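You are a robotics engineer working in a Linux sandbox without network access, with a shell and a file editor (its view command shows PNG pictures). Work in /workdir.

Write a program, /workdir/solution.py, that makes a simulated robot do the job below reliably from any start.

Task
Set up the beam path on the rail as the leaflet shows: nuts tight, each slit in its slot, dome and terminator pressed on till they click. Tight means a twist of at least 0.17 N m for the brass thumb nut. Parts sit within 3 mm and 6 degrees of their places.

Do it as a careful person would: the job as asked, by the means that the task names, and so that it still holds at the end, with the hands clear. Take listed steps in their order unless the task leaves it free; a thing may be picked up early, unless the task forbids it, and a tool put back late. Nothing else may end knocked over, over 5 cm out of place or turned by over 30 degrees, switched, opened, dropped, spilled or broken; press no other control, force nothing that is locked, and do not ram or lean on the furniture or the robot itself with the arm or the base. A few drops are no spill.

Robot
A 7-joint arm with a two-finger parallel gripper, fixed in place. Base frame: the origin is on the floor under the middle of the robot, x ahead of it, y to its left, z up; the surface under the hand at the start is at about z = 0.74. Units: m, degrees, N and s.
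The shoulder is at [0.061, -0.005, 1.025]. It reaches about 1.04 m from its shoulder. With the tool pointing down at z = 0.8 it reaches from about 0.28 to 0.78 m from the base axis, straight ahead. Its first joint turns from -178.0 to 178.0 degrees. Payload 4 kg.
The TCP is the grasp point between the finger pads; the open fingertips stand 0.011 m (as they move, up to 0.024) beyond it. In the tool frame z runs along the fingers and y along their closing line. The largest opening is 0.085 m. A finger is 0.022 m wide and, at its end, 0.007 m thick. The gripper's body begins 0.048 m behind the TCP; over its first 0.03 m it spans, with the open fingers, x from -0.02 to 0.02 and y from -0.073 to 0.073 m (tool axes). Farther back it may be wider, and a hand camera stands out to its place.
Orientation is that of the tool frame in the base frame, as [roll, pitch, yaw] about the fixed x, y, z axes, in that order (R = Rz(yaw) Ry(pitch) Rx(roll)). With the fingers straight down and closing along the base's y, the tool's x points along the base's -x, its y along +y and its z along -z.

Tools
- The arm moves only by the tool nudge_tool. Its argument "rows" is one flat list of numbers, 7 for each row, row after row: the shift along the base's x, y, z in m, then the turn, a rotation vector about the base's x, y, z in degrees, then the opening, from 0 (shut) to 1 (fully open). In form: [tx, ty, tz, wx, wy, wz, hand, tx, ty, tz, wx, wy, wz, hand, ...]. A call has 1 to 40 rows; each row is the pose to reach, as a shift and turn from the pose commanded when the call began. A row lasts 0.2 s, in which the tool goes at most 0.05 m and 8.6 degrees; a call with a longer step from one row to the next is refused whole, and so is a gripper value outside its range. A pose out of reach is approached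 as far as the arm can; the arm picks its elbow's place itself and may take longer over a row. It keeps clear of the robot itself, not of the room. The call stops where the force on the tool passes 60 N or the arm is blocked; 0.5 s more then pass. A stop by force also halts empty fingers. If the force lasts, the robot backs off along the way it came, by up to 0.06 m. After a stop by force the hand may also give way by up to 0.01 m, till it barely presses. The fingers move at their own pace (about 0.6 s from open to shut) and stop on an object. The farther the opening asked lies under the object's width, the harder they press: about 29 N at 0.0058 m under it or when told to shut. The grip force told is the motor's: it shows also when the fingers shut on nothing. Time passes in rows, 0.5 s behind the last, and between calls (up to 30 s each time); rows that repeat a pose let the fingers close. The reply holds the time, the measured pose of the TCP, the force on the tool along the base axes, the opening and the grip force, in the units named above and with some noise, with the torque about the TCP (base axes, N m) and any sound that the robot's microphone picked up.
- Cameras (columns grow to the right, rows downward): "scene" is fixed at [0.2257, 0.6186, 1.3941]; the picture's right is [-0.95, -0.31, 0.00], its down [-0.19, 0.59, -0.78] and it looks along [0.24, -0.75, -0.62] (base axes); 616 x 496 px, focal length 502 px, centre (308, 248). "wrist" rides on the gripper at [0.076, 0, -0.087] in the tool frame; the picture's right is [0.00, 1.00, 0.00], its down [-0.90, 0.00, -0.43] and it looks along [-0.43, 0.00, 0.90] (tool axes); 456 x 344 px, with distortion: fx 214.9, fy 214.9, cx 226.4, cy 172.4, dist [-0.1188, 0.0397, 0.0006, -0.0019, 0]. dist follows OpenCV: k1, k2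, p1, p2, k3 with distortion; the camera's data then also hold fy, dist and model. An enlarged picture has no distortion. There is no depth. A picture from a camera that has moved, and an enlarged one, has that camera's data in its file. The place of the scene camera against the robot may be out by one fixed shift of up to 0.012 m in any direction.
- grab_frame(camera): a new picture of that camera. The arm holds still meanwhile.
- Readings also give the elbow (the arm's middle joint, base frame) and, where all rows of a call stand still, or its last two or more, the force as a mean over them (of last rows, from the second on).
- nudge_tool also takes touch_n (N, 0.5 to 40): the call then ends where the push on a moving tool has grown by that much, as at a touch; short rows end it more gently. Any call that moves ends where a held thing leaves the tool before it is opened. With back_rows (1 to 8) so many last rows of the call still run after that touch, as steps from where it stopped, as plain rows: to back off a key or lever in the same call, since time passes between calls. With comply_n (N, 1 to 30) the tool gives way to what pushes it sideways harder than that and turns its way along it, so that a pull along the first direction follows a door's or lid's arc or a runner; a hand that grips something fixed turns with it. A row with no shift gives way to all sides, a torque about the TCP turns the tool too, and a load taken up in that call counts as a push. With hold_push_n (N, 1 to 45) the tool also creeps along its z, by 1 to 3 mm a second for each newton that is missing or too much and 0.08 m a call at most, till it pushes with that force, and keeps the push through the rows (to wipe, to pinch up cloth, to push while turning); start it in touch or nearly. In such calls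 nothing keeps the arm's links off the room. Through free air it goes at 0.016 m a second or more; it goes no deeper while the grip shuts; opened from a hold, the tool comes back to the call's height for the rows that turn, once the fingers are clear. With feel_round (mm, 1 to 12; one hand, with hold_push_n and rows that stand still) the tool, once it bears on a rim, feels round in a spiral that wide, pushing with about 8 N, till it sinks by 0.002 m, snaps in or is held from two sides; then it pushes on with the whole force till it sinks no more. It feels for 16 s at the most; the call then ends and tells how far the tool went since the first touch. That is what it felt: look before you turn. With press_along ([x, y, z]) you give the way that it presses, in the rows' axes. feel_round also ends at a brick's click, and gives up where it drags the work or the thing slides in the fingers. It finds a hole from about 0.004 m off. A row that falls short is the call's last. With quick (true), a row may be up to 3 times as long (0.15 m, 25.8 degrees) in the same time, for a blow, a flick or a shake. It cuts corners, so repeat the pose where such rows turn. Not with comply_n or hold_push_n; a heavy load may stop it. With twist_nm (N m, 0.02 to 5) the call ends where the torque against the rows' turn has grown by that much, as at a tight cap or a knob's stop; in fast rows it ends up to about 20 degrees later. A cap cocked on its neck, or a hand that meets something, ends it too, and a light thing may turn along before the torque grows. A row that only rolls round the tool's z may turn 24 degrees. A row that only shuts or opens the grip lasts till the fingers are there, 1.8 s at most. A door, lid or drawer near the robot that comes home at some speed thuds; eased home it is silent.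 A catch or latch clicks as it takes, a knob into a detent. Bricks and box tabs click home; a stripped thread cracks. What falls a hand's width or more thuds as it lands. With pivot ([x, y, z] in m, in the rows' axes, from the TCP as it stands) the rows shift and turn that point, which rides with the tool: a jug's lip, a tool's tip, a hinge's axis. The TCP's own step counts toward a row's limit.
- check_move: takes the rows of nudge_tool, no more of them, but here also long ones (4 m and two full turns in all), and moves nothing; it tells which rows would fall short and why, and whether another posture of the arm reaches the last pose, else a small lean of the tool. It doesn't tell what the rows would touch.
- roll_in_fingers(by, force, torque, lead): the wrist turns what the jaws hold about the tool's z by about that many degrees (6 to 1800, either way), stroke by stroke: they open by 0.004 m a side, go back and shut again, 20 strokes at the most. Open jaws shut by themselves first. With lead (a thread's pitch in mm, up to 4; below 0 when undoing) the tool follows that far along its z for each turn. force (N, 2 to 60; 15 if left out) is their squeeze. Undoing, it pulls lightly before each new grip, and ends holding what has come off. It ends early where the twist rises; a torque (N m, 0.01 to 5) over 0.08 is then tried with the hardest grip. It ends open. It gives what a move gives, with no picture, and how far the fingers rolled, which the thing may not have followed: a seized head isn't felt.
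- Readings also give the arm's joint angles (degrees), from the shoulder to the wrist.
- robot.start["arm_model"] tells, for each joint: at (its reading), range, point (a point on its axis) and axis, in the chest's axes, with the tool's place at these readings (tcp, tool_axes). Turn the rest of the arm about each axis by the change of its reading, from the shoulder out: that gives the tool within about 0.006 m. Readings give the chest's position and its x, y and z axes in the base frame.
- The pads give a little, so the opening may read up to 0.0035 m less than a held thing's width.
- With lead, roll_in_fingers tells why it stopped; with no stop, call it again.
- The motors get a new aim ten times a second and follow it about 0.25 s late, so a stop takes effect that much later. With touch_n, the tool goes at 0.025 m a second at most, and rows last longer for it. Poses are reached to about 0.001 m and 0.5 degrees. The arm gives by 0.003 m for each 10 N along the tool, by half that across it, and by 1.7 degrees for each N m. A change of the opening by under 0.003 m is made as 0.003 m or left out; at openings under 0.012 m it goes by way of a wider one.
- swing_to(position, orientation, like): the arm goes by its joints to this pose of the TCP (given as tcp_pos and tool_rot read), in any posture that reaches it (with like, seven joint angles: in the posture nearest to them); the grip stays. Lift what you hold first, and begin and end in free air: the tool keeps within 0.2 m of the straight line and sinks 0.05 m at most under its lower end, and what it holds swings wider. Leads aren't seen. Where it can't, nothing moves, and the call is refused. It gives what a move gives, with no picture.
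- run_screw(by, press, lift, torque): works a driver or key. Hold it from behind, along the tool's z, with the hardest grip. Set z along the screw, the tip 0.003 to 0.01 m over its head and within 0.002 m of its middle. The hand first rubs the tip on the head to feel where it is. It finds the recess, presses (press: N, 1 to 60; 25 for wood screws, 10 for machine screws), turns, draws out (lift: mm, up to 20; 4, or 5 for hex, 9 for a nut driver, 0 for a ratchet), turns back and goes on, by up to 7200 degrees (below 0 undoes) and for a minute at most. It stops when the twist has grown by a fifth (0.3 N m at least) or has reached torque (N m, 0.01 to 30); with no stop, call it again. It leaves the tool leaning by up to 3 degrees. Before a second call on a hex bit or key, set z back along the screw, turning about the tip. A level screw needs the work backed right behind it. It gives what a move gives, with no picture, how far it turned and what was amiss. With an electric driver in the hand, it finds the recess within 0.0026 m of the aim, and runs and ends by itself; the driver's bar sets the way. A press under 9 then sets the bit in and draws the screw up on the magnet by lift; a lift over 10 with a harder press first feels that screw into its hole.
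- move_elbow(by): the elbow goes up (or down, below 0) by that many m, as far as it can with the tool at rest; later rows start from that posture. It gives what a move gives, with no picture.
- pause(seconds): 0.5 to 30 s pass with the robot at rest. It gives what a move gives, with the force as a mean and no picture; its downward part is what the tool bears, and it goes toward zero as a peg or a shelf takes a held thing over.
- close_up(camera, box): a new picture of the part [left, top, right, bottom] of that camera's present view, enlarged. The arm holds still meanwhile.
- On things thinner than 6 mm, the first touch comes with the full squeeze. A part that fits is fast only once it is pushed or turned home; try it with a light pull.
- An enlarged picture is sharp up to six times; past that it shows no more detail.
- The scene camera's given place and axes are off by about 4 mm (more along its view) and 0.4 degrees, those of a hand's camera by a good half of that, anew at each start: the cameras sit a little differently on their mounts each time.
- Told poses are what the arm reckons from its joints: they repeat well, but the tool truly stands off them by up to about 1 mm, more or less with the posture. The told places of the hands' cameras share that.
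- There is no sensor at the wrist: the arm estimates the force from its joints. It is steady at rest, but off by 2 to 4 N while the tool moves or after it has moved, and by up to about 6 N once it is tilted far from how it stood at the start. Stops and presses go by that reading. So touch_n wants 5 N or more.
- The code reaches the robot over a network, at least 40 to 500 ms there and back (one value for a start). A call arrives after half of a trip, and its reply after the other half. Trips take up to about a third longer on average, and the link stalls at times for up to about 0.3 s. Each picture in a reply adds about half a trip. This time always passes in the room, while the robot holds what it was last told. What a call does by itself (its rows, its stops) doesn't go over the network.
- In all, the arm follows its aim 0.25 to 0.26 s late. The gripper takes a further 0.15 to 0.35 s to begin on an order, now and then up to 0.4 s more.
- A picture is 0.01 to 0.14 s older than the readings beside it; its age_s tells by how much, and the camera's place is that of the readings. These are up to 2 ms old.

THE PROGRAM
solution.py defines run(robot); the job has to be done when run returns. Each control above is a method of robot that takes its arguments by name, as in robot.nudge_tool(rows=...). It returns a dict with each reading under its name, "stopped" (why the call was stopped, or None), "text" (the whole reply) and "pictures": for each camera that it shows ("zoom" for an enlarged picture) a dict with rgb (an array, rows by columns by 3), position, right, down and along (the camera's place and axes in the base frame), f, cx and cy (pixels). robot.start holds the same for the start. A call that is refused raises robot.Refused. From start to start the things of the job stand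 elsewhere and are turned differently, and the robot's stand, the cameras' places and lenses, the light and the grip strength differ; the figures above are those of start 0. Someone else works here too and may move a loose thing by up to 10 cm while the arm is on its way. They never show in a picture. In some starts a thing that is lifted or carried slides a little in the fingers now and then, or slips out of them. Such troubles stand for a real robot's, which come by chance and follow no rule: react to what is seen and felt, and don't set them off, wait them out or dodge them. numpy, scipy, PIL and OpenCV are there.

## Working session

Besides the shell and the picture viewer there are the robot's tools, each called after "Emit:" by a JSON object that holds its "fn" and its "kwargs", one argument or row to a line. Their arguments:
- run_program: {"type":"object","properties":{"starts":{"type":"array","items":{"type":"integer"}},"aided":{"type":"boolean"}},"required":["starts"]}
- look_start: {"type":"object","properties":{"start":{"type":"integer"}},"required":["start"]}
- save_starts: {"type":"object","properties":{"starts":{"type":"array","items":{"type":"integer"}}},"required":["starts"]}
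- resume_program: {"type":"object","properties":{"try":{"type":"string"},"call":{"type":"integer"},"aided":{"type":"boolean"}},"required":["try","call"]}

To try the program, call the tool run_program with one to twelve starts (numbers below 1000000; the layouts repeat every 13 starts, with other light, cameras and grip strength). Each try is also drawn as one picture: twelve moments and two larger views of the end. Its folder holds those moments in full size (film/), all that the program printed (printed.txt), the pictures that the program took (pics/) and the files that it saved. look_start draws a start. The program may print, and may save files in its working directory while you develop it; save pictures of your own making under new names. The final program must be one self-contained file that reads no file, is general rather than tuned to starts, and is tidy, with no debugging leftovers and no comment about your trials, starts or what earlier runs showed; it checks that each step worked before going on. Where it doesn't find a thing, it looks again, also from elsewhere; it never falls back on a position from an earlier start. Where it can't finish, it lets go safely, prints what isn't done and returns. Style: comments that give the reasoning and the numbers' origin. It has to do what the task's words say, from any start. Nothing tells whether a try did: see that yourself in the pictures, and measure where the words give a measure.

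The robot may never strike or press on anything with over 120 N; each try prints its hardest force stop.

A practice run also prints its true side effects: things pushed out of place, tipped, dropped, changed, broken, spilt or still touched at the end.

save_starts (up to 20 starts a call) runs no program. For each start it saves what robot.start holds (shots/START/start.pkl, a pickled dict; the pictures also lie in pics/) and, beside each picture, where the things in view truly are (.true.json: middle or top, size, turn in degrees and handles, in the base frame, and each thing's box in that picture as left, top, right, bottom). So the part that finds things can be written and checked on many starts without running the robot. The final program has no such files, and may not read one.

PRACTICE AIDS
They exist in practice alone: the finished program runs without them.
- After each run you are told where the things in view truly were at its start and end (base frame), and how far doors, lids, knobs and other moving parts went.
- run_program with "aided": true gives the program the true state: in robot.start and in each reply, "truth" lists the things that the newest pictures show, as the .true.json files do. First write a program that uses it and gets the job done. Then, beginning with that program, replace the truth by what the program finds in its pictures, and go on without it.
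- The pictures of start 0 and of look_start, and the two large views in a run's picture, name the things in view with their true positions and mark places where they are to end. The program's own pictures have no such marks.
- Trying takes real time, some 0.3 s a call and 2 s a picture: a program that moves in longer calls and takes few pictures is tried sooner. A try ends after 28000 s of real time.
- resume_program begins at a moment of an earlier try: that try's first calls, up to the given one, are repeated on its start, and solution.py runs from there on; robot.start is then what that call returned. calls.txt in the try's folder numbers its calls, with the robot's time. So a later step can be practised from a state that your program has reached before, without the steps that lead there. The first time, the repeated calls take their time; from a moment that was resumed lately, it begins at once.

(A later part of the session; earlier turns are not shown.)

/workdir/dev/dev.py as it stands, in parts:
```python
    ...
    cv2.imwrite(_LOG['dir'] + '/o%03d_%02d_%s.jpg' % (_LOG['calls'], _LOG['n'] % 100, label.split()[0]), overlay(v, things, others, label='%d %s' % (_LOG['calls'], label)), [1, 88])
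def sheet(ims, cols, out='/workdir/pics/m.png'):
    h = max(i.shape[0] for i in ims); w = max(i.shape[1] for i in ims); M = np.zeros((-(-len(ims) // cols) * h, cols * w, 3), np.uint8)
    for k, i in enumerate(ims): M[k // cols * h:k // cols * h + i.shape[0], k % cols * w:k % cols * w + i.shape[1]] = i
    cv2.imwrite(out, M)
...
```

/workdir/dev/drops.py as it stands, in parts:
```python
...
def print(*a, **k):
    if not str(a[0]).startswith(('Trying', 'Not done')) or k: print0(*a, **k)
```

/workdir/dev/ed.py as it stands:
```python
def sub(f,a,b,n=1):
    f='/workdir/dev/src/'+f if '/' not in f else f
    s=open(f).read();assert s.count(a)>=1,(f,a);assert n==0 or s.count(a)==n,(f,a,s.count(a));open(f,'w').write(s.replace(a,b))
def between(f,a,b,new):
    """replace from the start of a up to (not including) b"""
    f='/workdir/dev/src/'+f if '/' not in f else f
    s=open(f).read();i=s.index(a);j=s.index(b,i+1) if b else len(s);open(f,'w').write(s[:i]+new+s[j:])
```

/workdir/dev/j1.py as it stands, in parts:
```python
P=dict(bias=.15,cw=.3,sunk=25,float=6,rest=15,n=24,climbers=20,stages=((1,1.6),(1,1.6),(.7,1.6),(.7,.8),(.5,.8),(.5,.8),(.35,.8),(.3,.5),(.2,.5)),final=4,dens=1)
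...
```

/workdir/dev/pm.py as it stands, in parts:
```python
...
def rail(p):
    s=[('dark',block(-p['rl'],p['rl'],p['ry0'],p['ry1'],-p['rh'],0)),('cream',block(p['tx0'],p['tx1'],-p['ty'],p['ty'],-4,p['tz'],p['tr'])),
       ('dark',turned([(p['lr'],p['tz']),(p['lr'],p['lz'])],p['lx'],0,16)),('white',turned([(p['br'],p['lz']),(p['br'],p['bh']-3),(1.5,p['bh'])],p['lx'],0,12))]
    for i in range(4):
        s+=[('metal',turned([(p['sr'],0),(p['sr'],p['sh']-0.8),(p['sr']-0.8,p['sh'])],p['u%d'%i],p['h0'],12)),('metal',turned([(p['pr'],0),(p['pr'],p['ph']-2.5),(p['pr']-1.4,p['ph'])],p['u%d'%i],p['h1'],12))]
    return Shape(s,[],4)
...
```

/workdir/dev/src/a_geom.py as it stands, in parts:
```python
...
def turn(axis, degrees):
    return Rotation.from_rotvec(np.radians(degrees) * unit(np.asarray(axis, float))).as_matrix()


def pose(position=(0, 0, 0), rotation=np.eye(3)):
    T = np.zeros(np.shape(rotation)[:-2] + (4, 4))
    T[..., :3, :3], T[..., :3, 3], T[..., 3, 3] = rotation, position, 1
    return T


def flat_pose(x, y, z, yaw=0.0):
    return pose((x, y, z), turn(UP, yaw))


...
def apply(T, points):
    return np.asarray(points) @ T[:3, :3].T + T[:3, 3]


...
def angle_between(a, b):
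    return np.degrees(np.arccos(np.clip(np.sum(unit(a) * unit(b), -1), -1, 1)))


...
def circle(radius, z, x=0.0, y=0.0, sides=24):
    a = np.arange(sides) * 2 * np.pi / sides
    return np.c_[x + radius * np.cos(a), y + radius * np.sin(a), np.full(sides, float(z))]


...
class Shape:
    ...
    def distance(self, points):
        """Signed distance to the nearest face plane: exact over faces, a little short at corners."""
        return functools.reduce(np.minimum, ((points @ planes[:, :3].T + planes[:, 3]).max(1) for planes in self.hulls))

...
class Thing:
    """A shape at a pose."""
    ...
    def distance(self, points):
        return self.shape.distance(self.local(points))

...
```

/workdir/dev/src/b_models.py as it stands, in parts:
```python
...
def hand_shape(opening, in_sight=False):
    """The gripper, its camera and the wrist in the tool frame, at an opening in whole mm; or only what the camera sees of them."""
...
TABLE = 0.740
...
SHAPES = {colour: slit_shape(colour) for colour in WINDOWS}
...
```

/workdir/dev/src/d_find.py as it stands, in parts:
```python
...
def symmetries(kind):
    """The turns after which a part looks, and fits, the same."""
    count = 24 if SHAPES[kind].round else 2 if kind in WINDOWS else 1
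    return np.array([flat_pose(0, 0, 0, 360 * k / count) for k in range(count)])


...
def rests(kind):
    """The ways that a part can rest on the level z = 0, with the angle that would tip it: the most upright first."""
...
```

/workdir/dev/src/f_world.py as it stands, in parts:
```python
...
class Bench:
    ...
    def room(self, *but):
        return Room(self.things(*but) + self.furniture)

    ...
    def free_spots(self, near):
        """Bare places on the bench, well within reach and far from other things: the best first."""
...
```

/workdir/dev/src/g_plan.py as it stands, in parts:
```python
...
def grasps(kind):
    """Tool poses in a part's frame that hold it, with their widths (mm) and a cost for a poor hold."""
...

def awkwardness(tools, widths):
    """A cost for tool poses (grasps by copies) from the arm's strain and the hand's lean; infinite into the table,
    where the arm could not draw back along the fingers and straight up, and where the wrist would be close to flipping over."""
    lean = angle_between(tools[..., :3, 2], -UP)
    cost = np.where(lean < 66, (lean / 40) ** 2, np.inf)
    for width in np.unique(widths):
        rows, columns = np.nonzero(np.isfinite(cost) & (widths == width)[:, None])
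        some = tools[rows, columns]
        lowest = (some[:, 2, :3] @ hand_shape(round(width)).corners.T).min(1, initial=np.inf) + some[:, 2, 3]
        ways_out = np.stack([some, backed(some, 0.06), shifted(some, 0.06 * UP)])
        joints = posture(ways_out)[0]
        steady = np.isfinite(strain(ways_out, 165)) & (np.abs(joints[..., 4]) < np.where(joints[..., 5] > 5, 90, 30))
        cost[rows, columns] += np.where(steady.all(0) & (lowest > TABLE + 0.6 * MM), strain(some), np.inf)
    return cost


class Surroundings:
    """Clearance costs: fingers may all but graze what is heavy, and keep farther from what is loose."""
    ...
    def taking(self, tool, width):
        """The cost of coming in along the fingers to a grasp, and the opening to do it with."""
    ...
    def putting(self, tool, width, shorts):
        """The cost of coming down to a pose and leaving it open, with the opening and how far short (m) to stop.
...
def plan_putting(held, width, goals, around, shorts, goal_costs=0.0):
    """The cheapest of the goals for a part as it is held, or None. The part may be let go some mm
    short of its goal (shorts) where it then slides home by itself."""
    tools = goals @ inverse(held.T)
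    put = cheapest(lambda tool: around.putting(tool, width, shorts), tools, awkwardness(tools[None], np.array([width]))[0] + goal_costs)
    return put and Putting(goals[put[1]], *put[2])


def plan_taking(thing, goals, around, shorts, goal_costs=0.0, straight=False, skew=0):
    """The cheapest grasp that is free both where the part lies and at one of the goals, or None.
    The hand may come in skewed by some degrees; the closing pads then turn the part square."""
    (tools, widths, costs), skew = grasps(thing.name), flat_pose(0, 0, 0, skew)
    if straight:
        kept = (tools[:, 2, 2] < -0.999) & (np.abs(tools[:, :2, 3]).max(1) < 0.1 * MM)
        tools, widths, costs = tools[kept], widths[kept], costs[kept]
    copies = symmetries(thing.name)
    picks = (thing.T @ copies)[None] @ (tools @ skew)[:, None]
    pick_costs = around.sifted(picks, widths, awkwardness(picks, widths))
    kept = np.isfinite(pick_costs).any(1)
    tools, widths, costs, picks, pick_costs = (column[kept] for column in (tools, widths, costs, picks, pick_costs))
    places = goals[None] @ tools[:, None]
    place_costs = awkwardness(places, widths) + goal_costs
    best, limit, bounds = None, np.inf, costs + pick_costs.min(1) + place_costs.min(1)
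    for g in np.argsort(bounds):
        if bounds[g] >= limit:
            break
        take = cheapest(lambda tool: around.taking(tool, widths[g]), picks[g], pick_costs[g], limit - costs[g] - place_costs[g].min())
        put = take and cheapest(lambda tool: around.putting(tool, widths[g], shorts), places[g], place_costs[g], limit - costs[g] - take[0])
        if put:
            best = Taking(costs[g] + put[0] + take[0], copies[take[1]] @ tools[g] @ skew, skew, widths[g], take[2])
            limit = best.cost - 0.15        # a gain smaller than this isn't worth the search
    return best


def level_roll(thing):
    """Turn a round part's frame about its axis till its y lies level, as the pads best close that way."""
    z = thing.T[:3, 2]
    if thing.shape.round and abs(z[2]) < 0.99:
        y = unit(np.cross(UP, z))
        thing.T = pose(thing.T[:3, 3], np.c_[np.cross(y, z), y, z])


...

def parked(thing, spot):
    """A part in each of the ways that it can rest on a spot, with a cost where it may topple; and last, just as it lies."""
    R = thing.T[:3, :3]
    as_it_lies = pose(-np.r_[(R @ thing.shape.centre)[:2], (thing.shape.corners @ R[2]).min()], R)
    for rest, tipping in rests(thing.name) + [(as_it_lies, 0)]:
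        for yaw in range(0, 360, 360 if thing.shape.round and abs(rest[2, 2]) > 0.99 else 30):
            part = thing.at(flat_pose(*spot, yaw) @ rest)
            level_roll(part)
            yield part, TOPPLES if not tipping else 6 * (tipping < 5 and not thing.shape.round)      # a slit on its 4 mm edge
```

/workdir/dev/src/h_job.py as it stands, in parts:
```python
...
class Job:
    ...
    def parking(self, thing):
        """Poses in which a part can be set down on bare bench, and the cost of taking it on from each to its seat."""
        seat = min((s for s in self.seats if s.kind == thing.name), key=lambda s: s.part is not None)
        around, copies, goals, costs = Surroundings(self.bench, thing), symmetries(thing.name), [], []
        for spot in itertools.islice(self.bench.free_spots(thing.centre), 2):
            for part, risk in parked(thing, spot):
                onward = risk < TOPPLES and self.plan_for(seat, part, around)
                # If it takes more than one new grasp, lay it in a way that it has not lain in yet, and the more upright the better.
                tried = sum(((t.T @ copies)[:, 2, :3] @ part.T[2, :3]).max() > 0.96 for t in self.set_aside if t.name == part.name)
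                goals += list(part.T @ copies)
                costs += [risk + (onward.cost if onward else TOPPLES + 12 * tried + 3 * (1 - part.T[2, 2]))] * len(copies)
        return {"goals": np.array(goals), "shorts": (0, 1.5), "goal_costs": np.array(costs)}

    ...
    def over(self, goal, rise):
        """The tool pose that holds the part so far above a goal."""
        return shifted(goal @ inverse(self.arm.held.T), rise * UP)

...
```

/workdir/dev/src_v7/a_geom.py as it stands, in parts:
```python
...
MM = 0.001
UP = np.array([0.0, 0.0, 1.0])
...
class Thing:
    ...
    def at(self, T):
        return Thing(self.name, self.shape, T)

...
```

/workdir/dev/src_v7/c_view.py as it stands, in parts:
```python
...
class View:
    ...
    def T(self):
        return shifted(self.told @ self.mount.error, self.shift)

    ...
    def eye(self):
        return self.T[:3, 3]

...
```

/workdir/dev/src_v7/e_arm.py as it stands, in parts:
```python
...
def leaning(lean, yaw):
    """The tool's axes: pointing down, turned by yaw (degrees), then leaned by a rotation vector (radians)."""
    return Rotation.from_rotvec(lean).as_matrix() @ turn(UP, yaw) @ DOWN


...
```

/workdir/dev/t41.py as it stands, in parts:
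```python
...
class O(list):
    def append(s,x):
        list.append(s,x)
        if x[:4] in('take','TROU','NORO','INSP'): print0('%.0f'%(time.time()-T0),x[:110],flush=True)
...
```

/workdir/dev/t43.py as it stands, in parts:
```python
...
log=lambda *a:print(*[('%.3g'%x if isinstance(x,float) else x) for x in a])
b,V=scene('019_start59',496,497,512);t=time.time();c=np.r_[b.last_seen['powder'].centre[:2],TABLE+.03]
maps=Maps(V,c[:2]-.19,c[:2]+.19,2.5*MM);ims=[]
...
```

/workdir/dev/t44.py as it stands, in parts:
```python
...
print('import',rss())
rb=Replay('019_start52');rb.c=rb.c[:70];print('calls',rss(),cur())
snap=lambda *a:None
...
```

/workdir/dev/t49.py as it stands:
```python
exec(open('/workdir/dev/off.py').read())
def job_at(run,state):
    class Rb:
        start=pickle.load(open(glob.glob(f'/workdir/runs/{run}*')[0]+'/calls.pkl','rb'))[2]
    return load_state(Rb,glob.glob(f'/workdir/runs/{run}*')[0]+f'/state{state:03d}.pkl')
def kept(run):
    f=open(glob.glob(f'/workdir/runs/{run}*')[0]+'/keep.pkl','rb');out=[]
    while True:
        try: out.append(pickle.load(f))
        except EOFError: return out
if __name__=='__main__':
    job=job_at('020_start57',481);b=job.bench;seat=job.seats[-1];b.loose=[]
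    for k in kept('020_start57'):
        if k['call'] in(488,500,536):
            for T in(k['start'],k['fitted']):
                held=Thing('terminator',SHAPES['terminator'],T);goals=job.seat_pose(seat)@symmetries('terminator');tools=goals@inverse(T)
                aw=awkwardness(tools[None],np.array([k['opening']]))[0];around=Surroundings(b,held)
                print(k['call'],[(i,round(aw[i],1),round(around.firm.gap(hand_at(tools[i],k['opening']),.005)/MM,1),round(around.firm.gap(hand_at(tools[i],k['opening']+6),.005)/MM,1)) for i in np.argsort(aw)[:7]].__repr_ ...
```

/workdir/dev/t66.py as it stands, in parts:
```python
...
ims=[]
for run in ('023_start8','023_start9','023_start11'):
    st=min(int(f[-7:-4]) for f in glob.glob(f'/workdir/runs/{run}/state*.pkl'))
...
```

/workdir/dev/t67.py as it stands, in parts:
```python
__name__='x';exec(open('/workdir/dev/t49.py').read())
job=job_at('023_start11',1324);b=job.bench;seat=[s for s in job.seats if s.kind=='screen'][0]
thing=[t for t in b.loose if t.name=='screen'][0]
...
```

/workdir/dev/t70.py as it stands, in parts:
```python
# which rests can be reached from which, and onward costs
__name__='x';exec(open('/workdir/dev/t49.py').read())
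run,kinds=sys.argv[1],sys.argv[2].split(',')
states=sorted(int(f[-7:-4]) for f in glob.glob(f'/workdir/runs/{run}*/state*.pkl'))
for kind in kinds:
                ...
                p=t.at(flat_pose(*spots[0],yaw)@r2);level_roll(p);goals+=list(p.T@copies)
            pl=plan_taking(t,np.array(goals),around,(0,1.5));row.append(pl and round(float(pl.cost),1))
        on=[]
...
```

```bash
cd /workdir && cat dev/src/e_arm.py
```

```text
# ------------------------------------------------------------------ the arm

# Lengths from robot.start["arm_model"]; the joints' ranges are j4 <= 145, |j6| <= 117, |j7| <= 175.
SHOULDER, UPPER_ARM, FOREARM, WRIST_TO_TCP = np.array([0.06, 0.0, 1.025]), 0.4208, 0.3143, 0.3095
DOWN = np.diag([-1.0, 1.0, -1.0])
WIDE_OPEN = 85.0


class Trouble(Exception):
    """A step went wrong in a way that a fresh look and another try may mend."""


class Stuck(Exception):
    """The job can't be carried on."""


class Refusal(Trouble):
    """The robot turned a call down, and nothing moved."""


class Slipped(Trouble):
    def __init__(self, load):
        super().__init__(f"the {load.name} part slipped out of the fingers")
        self.load = load


def posture(tool):
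    """Joint angles for tool poses with the elbow straight over the line from shoulder to wrist, and that line."""
    x, z = tool[..., :3, 0], tool[..., :3, 2]
    wrist = tool[..., :3, 3] - WRIST_TO_TCP * z - SHOULDER
    span = np.linalg.norm(wrist, axis=-1)

    def corner(a, b, opposite):
        return np.arccos(np.clip((a * a + b * b - opposite * opposite) / (2 * a * b), -1, 1))

    def dot(a, b):
        return np.sum(a * b, -1)

    j2 = np.arccos(wrist[..., 2] / span) - corner(UPPER_ARM, span, FOREARM)
    j4 = np.pi - corner(UPPER_ARM, FOREARM, span)
    out = unit(wrist * [1, 1, 0])
    side = np.cross(UP, out)
    forearm = out * np.sin(j2 + j4)[..., None] + UP * np.cos(j2 + j4)[..., None]
    under = dot(z, np.cross(side, forearm))
    bend = np.where(1.2 * under < -np.abs(dot(z, side)), -1.0, 1.0)         # bent backwards only within 50 degrees of straight up
    x_at_zero = np.cross(z, unit(np.cross(forearm, z))) * bend[..., None]
    joints = [np.arctan2(out[..., 1], out[..., 0]), j2, 0 * j2, j4, np.arctan2(-bend * dot(z, side), bend * under),
              bend * np.arccos(np.clip(dot(forearm, z), -1, 1)), np.arctan2(dot(np.cross(x, x_at_zero), z), dot(x, x_at_zero))]
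    return np.degrees(np.stack(joints, -1)), wrist


def wrist_roll(joints):
    """The last joint's angle; where the wrist is nearly straight, joint 5 turns about the same axis."""
    return wrapped(joints[..., 6] + joints[..., 4] * np.clip((40 - np.abs(joints[..., 5])) / 20, 0, 1))


def strain(tool, most_roll=150):
    """A cost for tool poses: 0 where the arm is at ease, rising near its limits, infinite past them."""
    joints, wrist = posture(tool)
    span, out, bend = np.linalg.norm(wrist, axis=-1), np.hypot(wrist[..., 0], wrist[..., 1]), joints[..., 5]
    cost = np.clip((28 - bend) / 20, 0, 1.25) ** 2         # with the wrist straight, small moves swing the whole arm
    for value, easy, limit in ((span, 0.69, 0.727), (span, 0.31, 0.262), (out, 0.23, 0.16), (np.abs(bend), 100, 114),
                               (np.abs(wrist_roll(joints)), 90, most_roll)):
        excess = np.maximum((value - easy) / (limit - easy), 0)
        cost = cost + np.where(excess > 1, np.inf, 2 * excess ** 2)
    return cost


def keeps_posture(poses):
    """Whether the arm can pass through some poses as posture() reckons. The last joint must not wrap round, and a wrist
    that gets nearly straight has to bend again in about the same plane, or the arm flips it over."""
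    joints = posture(poses)[0]
    bend = np.minimum(np.abs(joints[:, 5]) / 20, 1)
    swivel = (joints[:, 4] * bend)[np.r_[True, bend[1:-1] == 1, True]]
    return np.abs(np.diff(swivel)).max() < 55 and np.abs(np.diff(wrist_roll(joints))).max() < 150


def leaning(lean, yaw):
    """The tool's axes: pointing down, turned by yaw (degrees), then leaned by a rotation vector (radians)."""
    return Rotation.from_rotvec(lean).as_matrix() @ turn(UP, yaw) @ DOWN


def lookout(azimuth):
    """A tool pose high over the bench. Leaning out by 36 degrees, the picture runs from the robot's foot to the leaflet's top."""
    place = apply(flat_pose(*SHOULDER[:2], 0, np.clip(azimuth, -60, 60)), (0.44, 0, 1.22))
    return pose(place, turn(UP, azimuth) @ leaning((0, -np.radians(36), 0), 180))


def leg(start, goal, step, degrees, long_way=False, eased=True):
    """Tool poses along a straight line, at most a step (m) and some degrees apart. Lean and yaw change
    evenly, so that the hand never tips farther than at the ends; long_way takes the yaw the other way round."""
    leans = [rotation_between(-UP, T[:3, 2]) for T in (start, goal)]
    yaws = [heading((lean.T @ T[:3, :3] @ DOWN)[:, 0]) for lean, T in zip(leans, (start, goal))]
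    leans = Rotation.from_matrix(leans).as_rotvec()
    spin = wrapped(yaws[1] - yaws[0])
    spin -= math.copysign(360, spin) * long_way
    way, tip = goal[:3, 3] - start[:3, 3], leans[1] - leans[0]
    count = max(np.linalg.norm(way) / step, (abs(spin) + np.degrees(np.linalg.norm(tip))) / degrees)
    s = np.linspace(0, 1, math.ceil(count * (1.5 if eased else 1) + 1e-6) + 1)[1:]
    return [pose(start[:3, 3] + k * way, leaning(leans[0] + k * tip, yaws[0] + k * spin))
            for k in (s * s * (3 - 2 * s) if eased else s)]


class Arm:
    """The robot's controls, in terms of tool poses and openings in mm."""

    def __init__(self, robot):
        self.robot, self.asked = robot, WIDE_OPEN
        self.held, self.grip = None, 0.0            # the thing in the fingers, posed in the tool frame, and its width
        self.heard = ""                             # the sounds since this was last cleared
        self.headroom = 0.085                       # things may have been moved unseen, and the tallest is 78 mm
        self._read(robot.start)
        self.aim = self.tool                        # the pose last asked for, from which rows count

    def _read(self, reply):
        self.tool = pose(reply["tcp_pos"], Rotation.from_euler("xyz", reply["tool_rot"], degrees=True).as_matrix())
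        self.opening, self.joints = reply["grip_width"] / MM, np.array(reply["joint angles"])
        self.elbow, self.force, self.stopped = np.array(reply["elbow"]), np.array(reply["force"]), reply.get("stopped")
        self.heard += str(reply.get("heard", ""))
        self.text = reply.get("text", "")  # dev

    def call(self, name, **arguments):
        try:
            reply = getattr(self.robot, name)(**arguments)
        except self.robot.Refused as refusal:
            raise Refusal(f"{name} was refused: {refusal}") from None
        if "tcp_pos" in reply:
            self._read(reply)
        if self.held and self.opening < self.grip - 4:
            load, self.held, self.aim = self.load, None, self.tool
            raise Slipped(load)
        return reply

    @property
    def hand(self):
        return hand_at(self.tool, self.opening)

    @property
    def load(self):
        """What the fingers hold, posed in the base frame."""
        return self.held.at(self.tool @ self.held.T)

    def follow(self, poses, openings=None, **options):
        """A row for each pose. Tells whether a stop ended the move early."""
        steps = list(zip(poses, openings or itertools.repeat(self.asked)))
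        while steps:
            rows, start = [], self.aim
            while steps and len(rows) < 40 and not (rows and np.linalg.norm(rows[-1][3:6]) > 155):
                end, self.asked = steps.pop(0)
                rows.append(np.r_[(end - start)[:3, 3], Rotation.from_matrix(end[:3, :3] @ start[:3, :3].T).as_rotvec(degrees=True),
                                  self.asked / WIDE_OPEN])
            self.call("nudge_tool", rows=np.round(rows, 5).ravel().tolist(), **options)
            if self.stopped or "hold_push_n" in options:
                self.aim = self.tool
                return bool(self.stopped)
            # Each move misses its aim anew by some 0.35 mm, so only a large or a lasting miss is worth heeding,
            # and only while no load bends the arm.
            share = 0 if np.abs(self.force).max() > 7 else 0.2 if apart(end, self.tool)[0] < 2 * MM else 1
            self.aim = end @ from_twist(share * to_twist(inverse(end) @ self.tool))
        return False

    def move(self, *legs):
        """Go through free air along lists of poses, with a halt at each corner that the lag would cut."""
        poses = [T for poses in legs for T in poses + poses[-1:]]
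        if self.follow(poses[:-1]):
            self.headroom = min(self.headroom + 0.04, 0.2)
            raise Trouble(f"the arm was stopped on its way: {self.stopped}")
        distance, degrees = apart(self.tool, poses[-1])
        if distance > 0.008 or degrees > 3:
            raise Trouble("the arm fell short of its aim")

    def line(self, goal, step=0.025):
        self.move(leg(self.aim, goal, step, 6))

    def withdraw(self, way):
        """Leave a contact. Under load the arm stands off its aim, so this move makes no claim to arrive."""
        self.follow(leg(self.aim, shifted(self.aim, way), 0.015, 6))

    def feel(self, goal, newtons=8, step=1.5 * MM):
        """Creep towards a pose; tells whether a touch came first. The stop acts 0.25 s late and the arm
        gives 0.3 to 0.6 mm a newton, so rows of 1.5 mm add up to 6 N to the touch."""
        return self.follow(leg(self.aim, goal, step, 2, eased=False), touch_n=newtons)

    def feel_round(self):
        """From a touch on a rim, spiral till the held part finds its hole."""
        self.follow([self.aim] * 3, hold_push_n=10, feel_round=4, press_along=[0, 0, -1])

    def fingers(self, opening):
        self.asked = float(np.clip(opening, 0, WIDE_OPEN))
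        self.follow([self.aim])

    def start_afresh(self):
        """Rise clear of everything, and swing into the posture that posture() reckons with, at any lookout that the arm finds a way to."""
        self.withdraw(0.1 * UP)
        self.withdraw(0.48 * unit(self.tool[:3, 3] * [1, 1, 0]) + 1.15 * UP - self.tool[:3, 3])
        for goal in sorted(map(lookout, range(-60, 61, 15)), key=lambda goal: apart(goal, self.tool)[0]):
            with contextlib.suppress(Refusal):
                self.call("swing_to", position=goal[:3, 3].tolist(), like=posture(goal)[0].tolist(),
                          orientation=Rotation.from_matrix(goal[:3, :3]).as_euler("xyz", degrees=True).tolist())
                self.aim = self.tool
                if not self.stopped:
                    return
        raise Trouble("the arm found no way to its working posture")

    @property
    def flipped(self):
        """Whether the wrist is bent the other way round than posture() reckons; its joints' limits then lie elsewhere."""
        return abs(self.joints[4]) > (65 if self.joints[5] < -15 else 135)

    def raise_elbow(self):
        """Rows let the elbow wander aside, while strain() reckons with it on top."""
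        sag = SHOULDER[2] + UPPER_ARM * math.cos(math.radians(posture(self.tool)[0][1])) - self.elbow[2]
        if sag > 0.015:
            self.call("move_elbow", by=sag + 0.02)
            log("  elbow", sag, self.joints)  # dev

    def travel(self, goal, room, opening=None):
        """Go up, across and down to a pose; by way of a fresh start if there is no other, or if the wrist flips over."""
        def go():
            routes = (route(self.aim, goal, max(self.opening, 0 if self.held else opening), self.held, room, self.headroom, margin)
                      for margin in (0.015, 0.007, 0.003))
            legs = [leg(start, end, 0.03 if self.held else 0.04, 7.5, long_way) for start, end, long_way in next(filter(None, routes), ())]
            if opening != self.asked and len(legs) > 1:     # the fingers change only once they are clear
                self.move(legs.pop(0))
            if legs:
                self.asked = opening
                self.move(*legs)
            return bool(legs)

        opening = self.asked if opening is None else opening
        if self.flipped or not go() or self.flipped:
            log("AFRESH", self.joints)  # dev
            self.start_afresh()
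            if not go():
                raise Trouble("no free way leads to the next pose")
        self.raise_elbow()


def route(start, goal, opening, held, room, headroom, margin):
    """Legs (start, end, long_way) of a short free way between two tool poses, or None.

    The way is sought over stops above both ends, and stops drawn in to where the arm is at ease. Legs count as
    free till the best way uses them, so that only a few have to be checked.
    """

    def bodies(tool):
        return [hand_at(tool, opening)] + ([held.at(tool @ held.T)] if held else [])

    def gap(tool):
        return min(room.gap(body, margin) for body in bodies(tool))

    def lowest(tool):
        return min(apply(body.T, body.shape.corners)[:, 2].min() for body in bodies(tool))

    @functools.cache
    def free(a, b):
        """Which way round the hand can turn on a leg, or None. Only straight up from an end may it pass closer than the margin."""
        least = min(gap(stops[a]), gap(stops[b]), margin + 1.5 * MM) - 1.5 * MM if across[a, b] < 0.004 and spin[a, b] < 2 else margin
        for long_way in (False, True):
            poses = np.array([stops[a]] + leg(stops[a], stops[b], 0.02, 10, long_way, eased=False))
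            reached = np.isfinite(strain(poses, 168))
            if reached[reached.argmax() * (a == 0):].all() and keeps_posture(poses) and all(gap(T) >= least for T in poses[1:]):
                return long_way
        return None

    stops, floor = [], TABLE + headroom * (np.linalg.norm((goal - start)[:2, 3]) > 0.06)
    for end in (start, goal):
        stops += [shifted(end, rise * UP) for rise in (0.02, 0.04, 0.06, 0.09, 0.12, 0.16, 0.21, 0.27, max(floor - lowest(end), 0.01))]
        stops += [shifted(end, rise * UP - inward * unit(end[:3, 3] * [1, 1, 0])) for rise in (0.07, 0.13) for inward in (0.05, -0.05)]
    for place in (start[:3, 3], goal[:3, 3], (start + goal)[:3, 3] / 2):
        out = unit(place * [1, 1, 0])
        stops += [pose(out * radius + (floor + rise) * UP, leaning((0, 0, 0), heading(out) + 180 + yaw))
                  for radius in (0.42, 0.6) for rise in (0.07, 0.15, 0.25) for yaw in (-60, 60)]
    stops = np.array([start, goal] + [T for T in stops if np.isfinite(strain(T, 168)) and gap(T) >= margin])
    way = stops[:, None, :3, 3] - stops[:, :3, 3]
    across, low = np.hypot(way[..., 0], way[..., 1]), np.maximum(floor - np.array([lowest(T) for T in stops]), 0)
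    spin = np.degrees(np.arccos(np.clip((np.einsum("aij,bij->ab", stops[:, :3, :3], stops[:, :3, :3]) - 1) / 2, -1, 1)))
    # In seconds; going across under the headroom costs far more than rising to it.
    cost = 0.8 + np.maximum(np.linalg.norm(way, axis=-1) / 0.13, spin / 25) + 3000 * across * np.maximum(low, low[:, None])
    for _ in range(150):
        total, before = dijkstra(cost, indices=0, return_predecessors=True)
        if np.isinf(total[1]):
            break
        path = [1]
        while path[0]:
            path.insert(0, before[path[0]])
        blocked = next((pair for pair in zip(path, path[1:]) if free(*pair) is None), None)
        if blocked is None:
            return [(stops[a], stops[b], free(a, b)) for a, b in zip(path, path[1:])]
        cost[blocked] = np.inf
    return None


class Room:
    """The table and the things on it, for clearance checks."""

    def __init__(self, things):
        self.things = list(things)
        self.points = [apply(thing.T, thing.shape.probes) for thing in self.things]
        self.centres = np.array([thing.centre for thing in self.things]).reshape(-1, 3)
        self.radii = np.array([thing.shape.radius for thing in self.things])

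    def gap(self, body, most):
        """The least distance (m) between a body and the room, if that is under most."""
        probes = apply(body.T, body.shape.probes)
        low, high = probes.min(0), probes.max(0)
        most = min(most, low[2] - TABLE)
        away = np.linalg.norm(self.centres - np.clip(self.centres, low, high), axis=1) - self.radii
        near = np.flatnonzero(away < max(most, 0))
        if len(near):
            most = body.shape.gap(body.local(np.vstack([self.points[k] for k in near])), most)
        for k in near[self.radii[near] > 0.04]:     # a corner can get between the samples of a wide face
            most = self.things[k].shape.gap(self.things[k].local(probes), most)
        return most
```

```bash
cd /workdir && export OMP_NUM_THREADS=1 OPENBLAS_NUM_THREADS=1 && cat > /tmp/e1.py <<'E'
exec(open('/workdir/dev/ed.py').read())
between('g_plan.py','def parked(thing, spot):','        for yaw in range(0, 360, 360 if','''def parked(thing, spot):
    """A part in each of the ways that it can rest on a spot, with a cost where it may topple. Last come the way it lies
    and tilts from that, which serve to tip it over."""
    tilts = [np.eye(3)] + [turn(axis, angle) for axis in np.eye(3)[:2] for angle in (45, -45) if not thing.shape.round]
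    unsteady = [(pose(-np.r_[(R @ thing.shape.centre)[:2], (thing.shape.corners @ R[2]).min()], R), 0) for R in tilts @ thing.T[:3, :3]]
    for rest, tipping in rests(thing.name) + unsteady:
''')
sub('g_plan.py','def awkwardness(tools, widths):','def awkwardness(tools, widths, short=0):')
sub('g_plan.py','''    """A cost for tool poses (grasps by copies) from the arm's strain and the hand's lean; infinite into the table,
    where the arm could not draw back along the fingers and straight up, and where the wrist would be close to flipping over."""''','''    """A cost for tool poses (grasps by copies) from the arm's strain and the hand's lean; infinite into the table even some mm
    short of them, where the arm could not draw back along the fingers and straight up, and where the wrist would nearly flip over."""''')
sub('g_plan.py','(lowest > TABLE + 0.6 * MM)','(lowest > TABLE + (0.6 - short) * MM)')
sub('g_plan.py','awkwardness(tools[None], np.array([width]))[0] + goal_costs)','awkwardness(tools[None], np.array([width]), shorts[-1])[0] + goal_costs)')
sub('g_plan.py','place_costs = awkwardness(places, widths) + goal_costs','place_costs = awkwardness(places, widths, shorts[-1]) + goal_costs')
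sub('h_job.py','"shorts": (0, 1.5), "goal_costs"','"shorts": (0, 1.5, 4), "goal_costs"')
sub('h_job.py','TOPPLES + 12 * tried','TOPPLES + 25 * tried')
E
cat dev/ed.py; python3 /tmp/e1.py && sed -n '/^def parked/,$p' dev/src/g_plan.py && sed -i 's/around,(0,1.5))/around,(0,1.5,4))/' dev/t70.py && timeout 550 python3 dev/t70.py 023_start10 nut,red,screen
```

```text
def sub(f,a,b,n=1):
    f='/workdir/dev/src/'+f if '/' not in f else f
    s=open(f).read();assert s.count(a)>=1,(f,a);assert n==0 or s.count(a)==n,(f,a,s.count(a));open(f,'w').write(s.replace(a,b))
def between(f,a,b,new):
    """replace from the start of a up to (not including) b"""
    f='/workdir/dev/src/'+f if '/' not in f else f
    s=open(f).read();i=s.index(a);j=s.index(b,i+1) if b else len(s);open(f,'w').write(s[:i]+new+s[j:])
def parked(thing, spot):
    """A part in each of the ways that it can rest on a spot, with a cost where it may topple. Last come the way it lies
    and tilts from that, which serve to tip it over."""
    tilts = [np.eye(3)] + [turn(axis, angle) for axis in np.eye(3)[:2] for angle in (45, -45) if not thing.shape.round]
    unsteady = [(pose(-np.r_[(R @ thing.shape.centre)[:2], (thing.shape.corners @ R[2]).min()], R), 0) for R in tilts @ thing.T[:3, :3]]
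    for rest, tipping in rests(thing.name) + unsteady:
        for yaw in range(0, 360, 360 if thing.shape.round and abs(rest[2, 2]) > 0.99 else 30):
            part = thing.at(flat_pose(*spot, yaw) @ rest)
            level_roll(part)
            yield part, TOPPLES if not tipping else 6 * (tipping < 5 and not thing.shape.round)      # a slit on its 4 mm edge
nut [[ 0.34 -0.19  0.74]
 [ 0.35 -0.08  0.74]] 1230
  [0. 0. 1.] 39 [2.7, 3.9, 12.0, None] onward [2.5, 2.5, 2.5, 2.5, 2.5, 2.5]
  [0.71 0.07 0.71] 4 [4.2, 3.1, 4.3, None] onward [None, 4.7, 4.7, None, 4.7, None]
  [1.  0.1 0. ] 6 [10.8, 4.6, 3.8, None] onward [None, None, None, None, None, None]
  [-0. -0. -1.] 64 [None, None, None, 5.2] onward [None, None, None, None, None, None]
red [[ 0.34 -0.19  0.74]
 [ 0.35 -0.08  0.74]] 6037
  [0. 0. 1.] 4 [1.4, 7.0, 6.7, None] onward [1.6, 1.6, 1.6, 1.6, 1.6, 1.6]
  [1.   0.   0.08] 57 [None, 3.4, None, None] onward [None, 8.9, 8.9, 10.1, 8.9, None]
  [-0.    1.    0.01] 11 [7.9, None, 3.3, None] onward [None, None, None, None, None, None]
  [-0. -0. -1.] 10 [None, None, 10.6, 2.5] onward [None, None, None, None, None, None]
screen [[ 0.34 -0.24  0.74]
 [ 0.34 -0.13  0.74]] 15866
  [0.   0.5  0.87] 8 [2.5, None, None, 11.4, None] onward [4.8, 7.8, 3.8, 3.0, 4.1, 2.7]
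  [-0. -1.  0.] 14 [None, 4.0, None, None, None] onward [None, None, None, None, None, None]
  [1.   0.06 0.  ] 59 [10.9, None, 6.8, None, None] onward [None, None, None, None, None, None]
  [-1.    0.06  0.  ] 59 [12.9, None, None, 6.9, 12.4] onward [None, None, None, None, None, None]
  [-0.    0.02 -1.  ] 11 [None, None, None, 12.9, 3.4] onward [None, None, None, None, None, None]
```

```bash
cd /workdir && export OMP_NUM_THREADS=1 OPENBLAS_NUM_THREADS=1 && cat > dev/t71.py <<'E'
__name__='x';exec(open('/workdir/dev/t49.py').read())
run='023_start10';kind='nut'
for st in sorted(int(f[-7:-4]) for f in glob.glob(f'/workdir/runs/{run}*/state*.pkl')):
    job=job_at(run,st);seat=next(s for s in job.seats if s.part is None)
    if seat.kind==kind: break
b=job.bench;b.loose=[t for t in b.loose if t.name!=kind]
tools,widths,costs=grasps(kind);lean=angle_between(tools[:,:3,2],-UP).round()
print(np.unique(lean[widths>20],return_counts=True))
R=rests(kind);copies=symmetries(kind)
for spot in (next(b.free_spots(b.rail.centre)),np.array([0.53,0,TABLE])):
  t=Thing(kind,SHAPES[kind],flat_pose(*spot,20)@R[3][0]);around=Surroundings(b,t)
  picks=(t.T@copies)[None]@tools[:,None];aw=awkwardness(picks,widths)
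  print(spot,'pick',np.unique(lean[np.isfinite(aw).any(1)],return_counts=True))
  goals=[]
  for yaw in range(0,360,30):
    p=t.at(flat_pose(*spot,yaw)@R[2][0]);level_roll(p);goals+=list(p.T@copies)
  pl=awkwardness(np.array(goals)[None]@tools[:,None],widths,4)
  print('place',np.unique(lean[np.isfinite(pl).any(1)],return_counts=True))
  both=np.isfinite(aw).any(1)&np.isfinite(pl).any(1);print('both',np.unique(lean[both],return_counts=True))
  for g in np.flatnonzero(both)[:12]:
    k=aw[g].argmin();j=pl[g].argmin();print(lean[g],widths[g],costs[g].round(1),aw[g,k].round(1),pl[g,j].round(1),around.taking(picks[g,k],widths[g]),around.putting(goals[j]@tools[g],widths[g],(0,1.5,4)))
E
timeout 550 python3 dev/t71.py; grep -n "def symmetries" -A12 dev/src/*.py
```

```text
(array([  0.,  15.,  30.,  45.,  60.,  75.,  90., 105., 120., 135., 150., 165., 180.]), array([47, 98, 96, 82, 94, 84, 84, 84, 94, 82, 96, 98, 47]))
[ 0.336 -0.186  0.74 ] pick (array([135., 150., 165., 180.]), array([ 5, 10, 24, 19]))
place (array([ 30.,  45.,  60.,  75.,  90., 105., 120., 135., 150.]), array([ 22,  52,  86,  84, 228,  84,  86,  52,  22]))
both (array([], dtype=float64), array([], dtype=int64))
[0.53 0.   0.74] pick (array([120., 135., 150., 165., 180.]), array([ 4, 10, 10, 24, 19]))
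place (array([ 30.,  45.,  60.,  75.,  90., 105., 120., 135., 150.]), array([ 29,  64,  86,  84, 228,  84,  86,  64,  28]))
both (array([120., 135., 150.]), array([4, 6, 1]))
135.0 24.8 5.2 3.1 1.3 (inf, None) (inf, None)
135.0 24.8 5.4 3.1 1.3 (inf, None) (inf, None)
135.0 24.8 4.7 3.1 1.3 (inf, None) (inf, None)
120.0 24.8 5.6 4.2 0.6 (inf, None) (inf, None)
120.0 24.8 5.9 4.2 0.6 (inf, None) (inf, None)
120.0 24.8 5.0 4.2 0.6 (inf, None) (inf, None)
120.0 24.8 6.6 4.2 0.6 (inf, None) (inf, None)
135.0 24.8 5.2 1.3 3.1 (inf, None) (inf, None)
135.0 24.8 5.4 1.3 3.1 (inf, None) (inf, None)
135.0 24.8 4.7 1.3 3.1 (inf, None) (inf, None)
150.0 24.8 5.6 0.6 4.2 (inf, None) (inf, None)
dev/src/d_find.py:68:def symmetries(kind):
dev/src/d_find.py-69-    """The turns after which a part looks, and fits, the same."""
dev/src/d_find.py-70-    count = 24 if SHAPES[kind].round else 2 if kind in WINDOWS else 1
dev/src/d_find.py-71-    return np.array([flat_pose(0, 0, 0, 360 * k / count) for k in range(count)])
dev/src/d_find.py-72-
dev/src/d_find.py-73-
dev/src/d_find.py-74-@functools.cache
dev/src/d_find.py-75-def attitudes(kind):
dev/src/d_find.py-76-    """All the ways that a part may lie, some 15 degrees apart."""
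dev/src/d_find.py-77-    rolls = [turn(UP, a) for a in range(0, 360 // len(symmetries(kind)), 15)]
dev/src/d_find.py-78-    return np.array([rotation_between(UP, d) @ roll for d in directions(180) for roll in rolls])
dev/src/d_find.py-79-
dev/src/d_find.py-80-
```

```bash
cd /workdir && export OMP_NUM_THREADS=1 OPENBLAS_NUM_THREADS=1 && cat > dev/t72.py <<'E'
__name__='x';exec(open('/workdir/dev/t49.py').read())
for r in np.arange(.34,.8,.04):
    out=[]
    for lean in (30,45,60):
        T=np.array([pose((r,0,TABLE+.04),leaning(turn(UP,a)@[np.radians(lean),0,0],y)) for a in range(0,360,15) for y in range(0,360,15)])
        out.append(round(np.isfinite(awkwardness(T[None],np.array([25.]))).mean(),2))
    print(round(r,2),out)
import matplotlib;matplotlib.use('Agg');import matplotlib.pyplot as plt
runs=['019_start52','020_start53','019_start54','020_start55','020_start56','020_start57','019_start59','023_start8','023_start9','023_start10','023_start11']
fig,ax=plt.subplots(3,4,figsize=(16,13))
for a,run in zip(ax.ravel(),runs):
    st=sorted(int(f[-7:-4]) for f in glob.glob(f'/workdir/runs/{run}*/state*.pkl'));job=job_at(run,st[min(8,len(st)-1)]);b=job.bench
    s=b.bare_table[b.bare_table[:,3]>0.0];clear=np.min([t.distance(s[:,:3]+.01*UP) for t in b.room().things],0)
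    a.scatter(-s[:,1],s[:,0],c=np.minimum(clear,s[:,3]+.055),s=9,vmin=0,vmax=.15)
    for t in b.room().things:
        p=apply(t.T,t.shape.corners);a.plot(-p[:,1],p[:,0],'k.',ms=1)
    sp=np.array(list(itertools.islice(b.free_spots(b.rail.centre),4)));a.plot(-sp[:2,1],sp[:2,0],'ro');a.plot(-sp[2:,1],sp[2:,0],'mo')
    th=np.linspace(-1.8,1.8);a.plot(.55*np.sin(th),.55*np.cos(th),'r-',lw=.5);a.set_aspect('equal');a.set_title(run);a.set_xlim(-.9,.9);a.set_ylim(-.3,1.1)
    print(run,np.hypot(*sp[:,:2].T).round(2))
plt.tight_layout();plt.savefig('/workdir/pics/m.png',dpi=80)
E
timeout 550 python3 dev/t72.py
```

```text
0.34 [np.float64(0.52), np.float64(0.52), np.float64(0.59)]
0.38 [np.float64(0.59), np.float64(0.59), np.float64(0.59)]
0.42 [np.float64(0.59), np.float64(0.59), np.float64(0.49)]
0.46 [np.float64(0.59), np.float64(0.59), np.float64(0.42)]
0.5 [np.float64(0.7), np.float64(0.56), np.float64(0.35)]
0.54 [np.float64(0.7), np.float64(0.42), np.float64(0.28)]
0.58 [np.float64(0.69), np.float64(0.35), np.float64(0.28)]
0.62 [np.float64(0.59), np.float64(0.31), np.float64(0.35)]
0.66 [np.float64(0.59), np.float64(0.38), np.float64(0.31)]
0.7 [np.float64(0.52), np.float64(0.31), np.float64(0.31)]
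0.74 [np.float64(0.45), np.float64(0.24), np.float64(0.17)]
0.78 [np.float64(0.38), np.float64(0.24), np.float64(0.17)]Traceback (most recent call last):
  File "/workdir/dev/t72.py", line 8, in <module>
    import matplotlib;matplotlib.use('Agg');import matplotlib.pyplot as plt
    ^^^^^^^^^^^^^^^^^
ModuleNotFoundError: No module named 'matplotlib'
```

```bash
cd /workdir && export OMP_NUM_THREADS=1 OPENBLAS_NUM_THREADS=1 && cat > dev/t72.py <<'E'
__name__='x';exec(open('/workdir/dev/t49.py').read())
runs=['019_start52','020_start53','019_start54','020_start55','020_start56','020_start57','019_start59','023_start8','023_start9','023_start10','023_start11']
ims=[]
for run in runs:
    st=sorted(int(f[-7:-4]) for f in glob.glob(f'/workdir/runs/{run}*/state*.pkl'));job=job_at(run,st[min(8,len(st)-1)]);b=job.bench
    im=np.full((330,420,3),255,np.uint8);P=lambda p:(int(210-p[1]*230),int(265-p[0]*230))
    s=b.bare_table[b.bare_table[:,3]>0.0];clear=np.min([t.distance(s[:,:3]+.01*UP) for t in b.room().things],0)
    for p,c in zip(s,clear): cv2.circle(im,P(p),2,(200,200,200) if p[3]<.045 else (0,200,0) if c>.1 else (0,200,200) if c>.07 else (200,150,100),-1)
    for t in b.room().things:
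        cv2.polylines(im,[cv2.convexHull(np.array([P(p) for p in apply(t.T,t.shape.corners)]))],True,(0,0,0))
    sp=np.array(list(itertools.islice(b.free_spots(b.rail.centre),4)))
    for k,p in enumerate(sp): cv2.circle(im,P(p),5 if k<2 else 3,(0,0,255),-1)
    cv2.circle(im,P((0,0)),int(.54*230),(255,0,0));cv2.putText(im,run,(5,320),0,.5,(0,0,0));ims.append(im)
    print(run,np.hypot(*sp[:,:2].T).round(2))
ims+=[ims[0]*0]*(12-len(ims))
cv2.imwrite('/workdir/pics/m.png',np.vstack([np.hstack(ims[i:i+3]) for i in (0,3,6,9)]))
E
timeout 550 python3 dev/t72.py
```

```text
019_start52 [0.46 0.42 0.43 0.47]
020_start53 [0.53 0.49 0.47 0.45]
019_start54 [0.39 0.37 0.49 0.37]
020_start55 [0.47 0.42 0.39 0.7 ]
020_start56 [0.42 0.41 0.47 0.46]
020_start57 [0.5  0.67 0.5  0.6 ]
019_start59 [0.46 0.47 0.44 0.41]
023_start8 [0.53 0.53 0.52 0.47]
023_start9 [0.39 0.51 0.46 0.68]
023_start10 [0.38 0.36 0.37 0.65]
023_start11 [0.42 0.37 0.37 0.43]
```

View /workdir/pics/m.png

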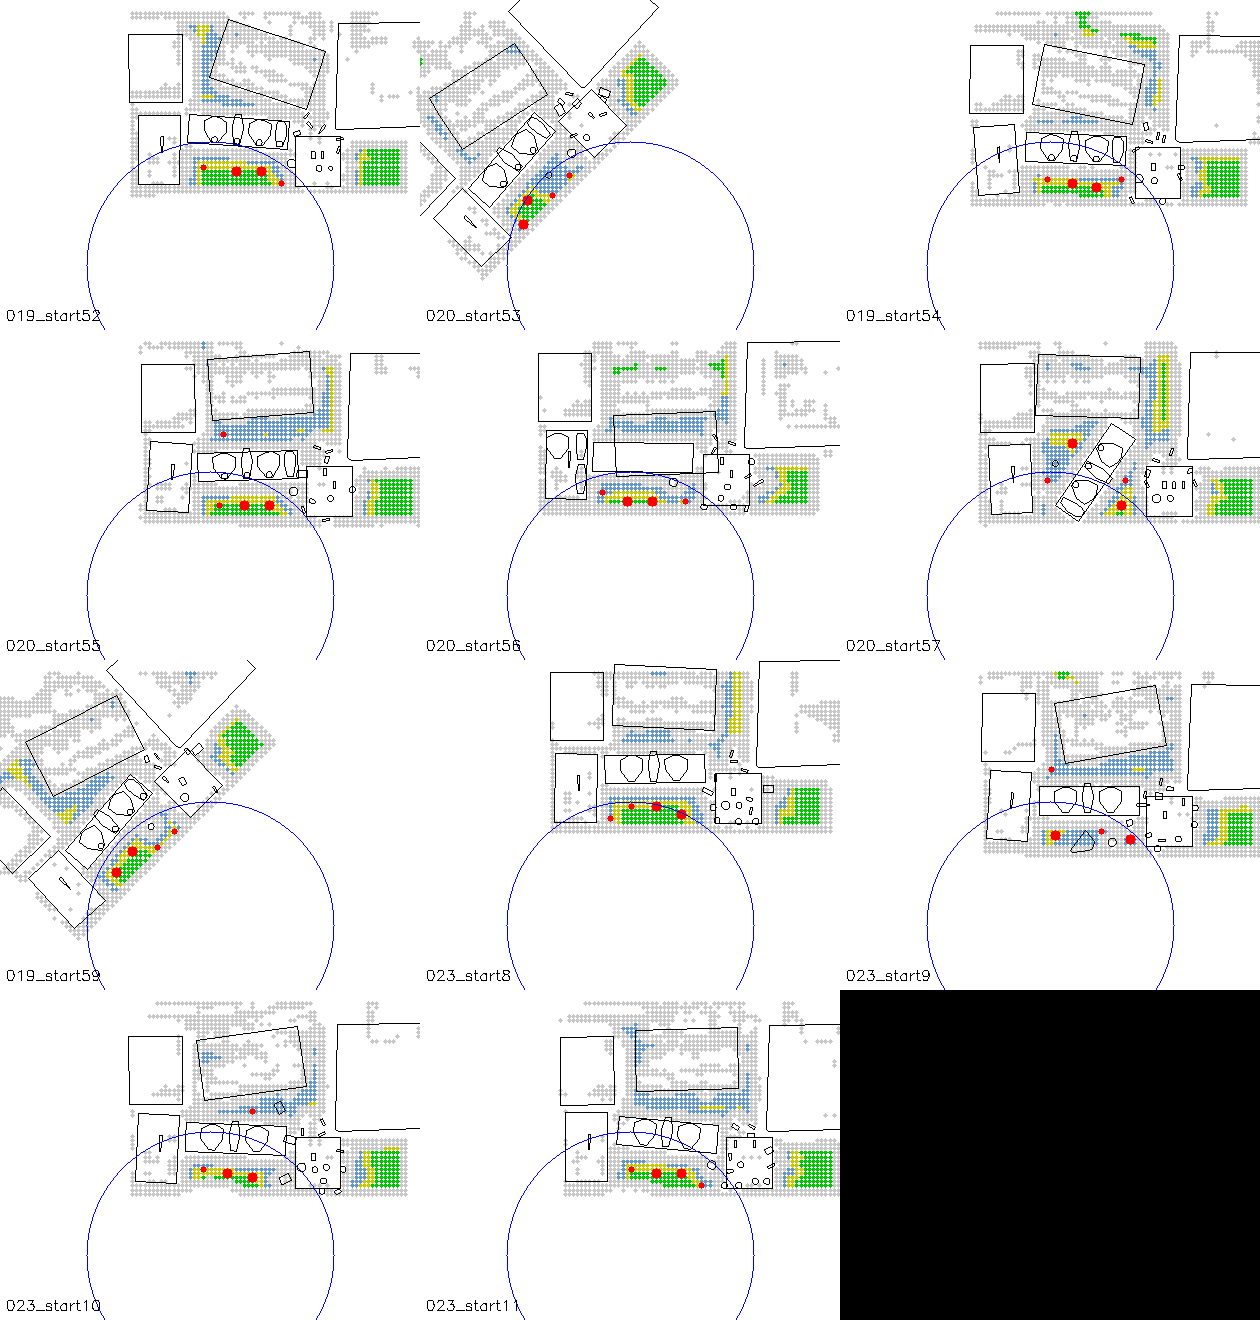

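```bash
cd /workdir && export OMP_NUM_THREADS=1 OPENBLAS_NUM_THREADS=1 && cat >> dev/t71.py <<'E'
  low=lambda T,w:((T[...,2,:3]@hand_shape(round(w)).corners.T).min(-1)+T[...,2,3]-TABLE)/MM
  for g in np.flatnonzero(np.isfinite(aw).any(1)&(lean<160)&(widths>20)):
    P=np.array(goals)@tools[g];ok=angle_between(P[:,:3,2],-UP)<66
    print(lean[g],'cost',costs[g].round(1),'cam',np.sign(picks[g,0][2,0]),'pick low',low(picks[g,0],24.8).round(1),'place low',low(P[ok],24.8).max().round(1),'place aw',pl[g].min().round(1))
  break
E
timeout 550 python3 dev/t71.py
```

```text
(array([  0.,  15.,  30.,  45.,  60.,  75.,  90., 105., 120., 135., 150., 165., 180.]), array([47, 98, 96, 82, 94, 84, 84, 84, 94, 82, 96, 98, 47]))
[ 0.336 -0.186  0.74 ] pick (array([135., 150., 165., 180.]), array([ 5, 10, 24, 19]))
place (array([ 30.,  45.,  60.,  75.,  90., 105., 120., 135., 150.]), array([ 22,  52,  86,  84, 228,  84,  86,  52,  22]))
both (array([], dtype=float64), array([], dtype=int64))
150.0 cost 5.6 cam 1.0 pick low 2.0 place low -17.8 place aw inf
150.0 cost 5.8 cam 1.0 pick low 3.5 place low -20.4 place aw inf
150.0 cost 4.8 cam 1.0 pick low 2.0 place low -20.7 place aw inf
150.0 cost 5.6 cam 1.0 pick low 3.5 place low -23.3 place aw inf
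150.0 cost 5.2 cam 1.0 pick low 2.0 place low -23.7 place aw inf
135.0 cost 5.2 cam -1.0 pick low 0.6 place low 0.3 place aw inf
135.0 cost 5.4 cam -1.0 pick low 2.7 place low -1.8 place aw inf
135.0 cost 4.7 cam -1.0 pick low 1.2 place low -2.4 place aw inf
135.0 cost 6.1 cam -1.0 pick low 3.3 place low -4.5 place aw inf
135.0 cost 5.5 cam -1.0 pick low 1.7 place low -5.0 place aw inf
150.0 cost 5.6 cam -1.0 pick low 2.0 place low -1.7 place aw inf
150.0 cost 5.8 cam -1.0 pick low 3.5 place low -4.3 place aw inf
150.0 cost 4.8 cam -1.0 pick low 2.0 place low -4.6 place aw inf
150.0 cost 5.6 cam -1.0 pick low 3.5 place low -7.2 place aw inf
150.0 cost 5.2 cam -1.0 pick low 2.0 place low -7.6 place aw inf
```

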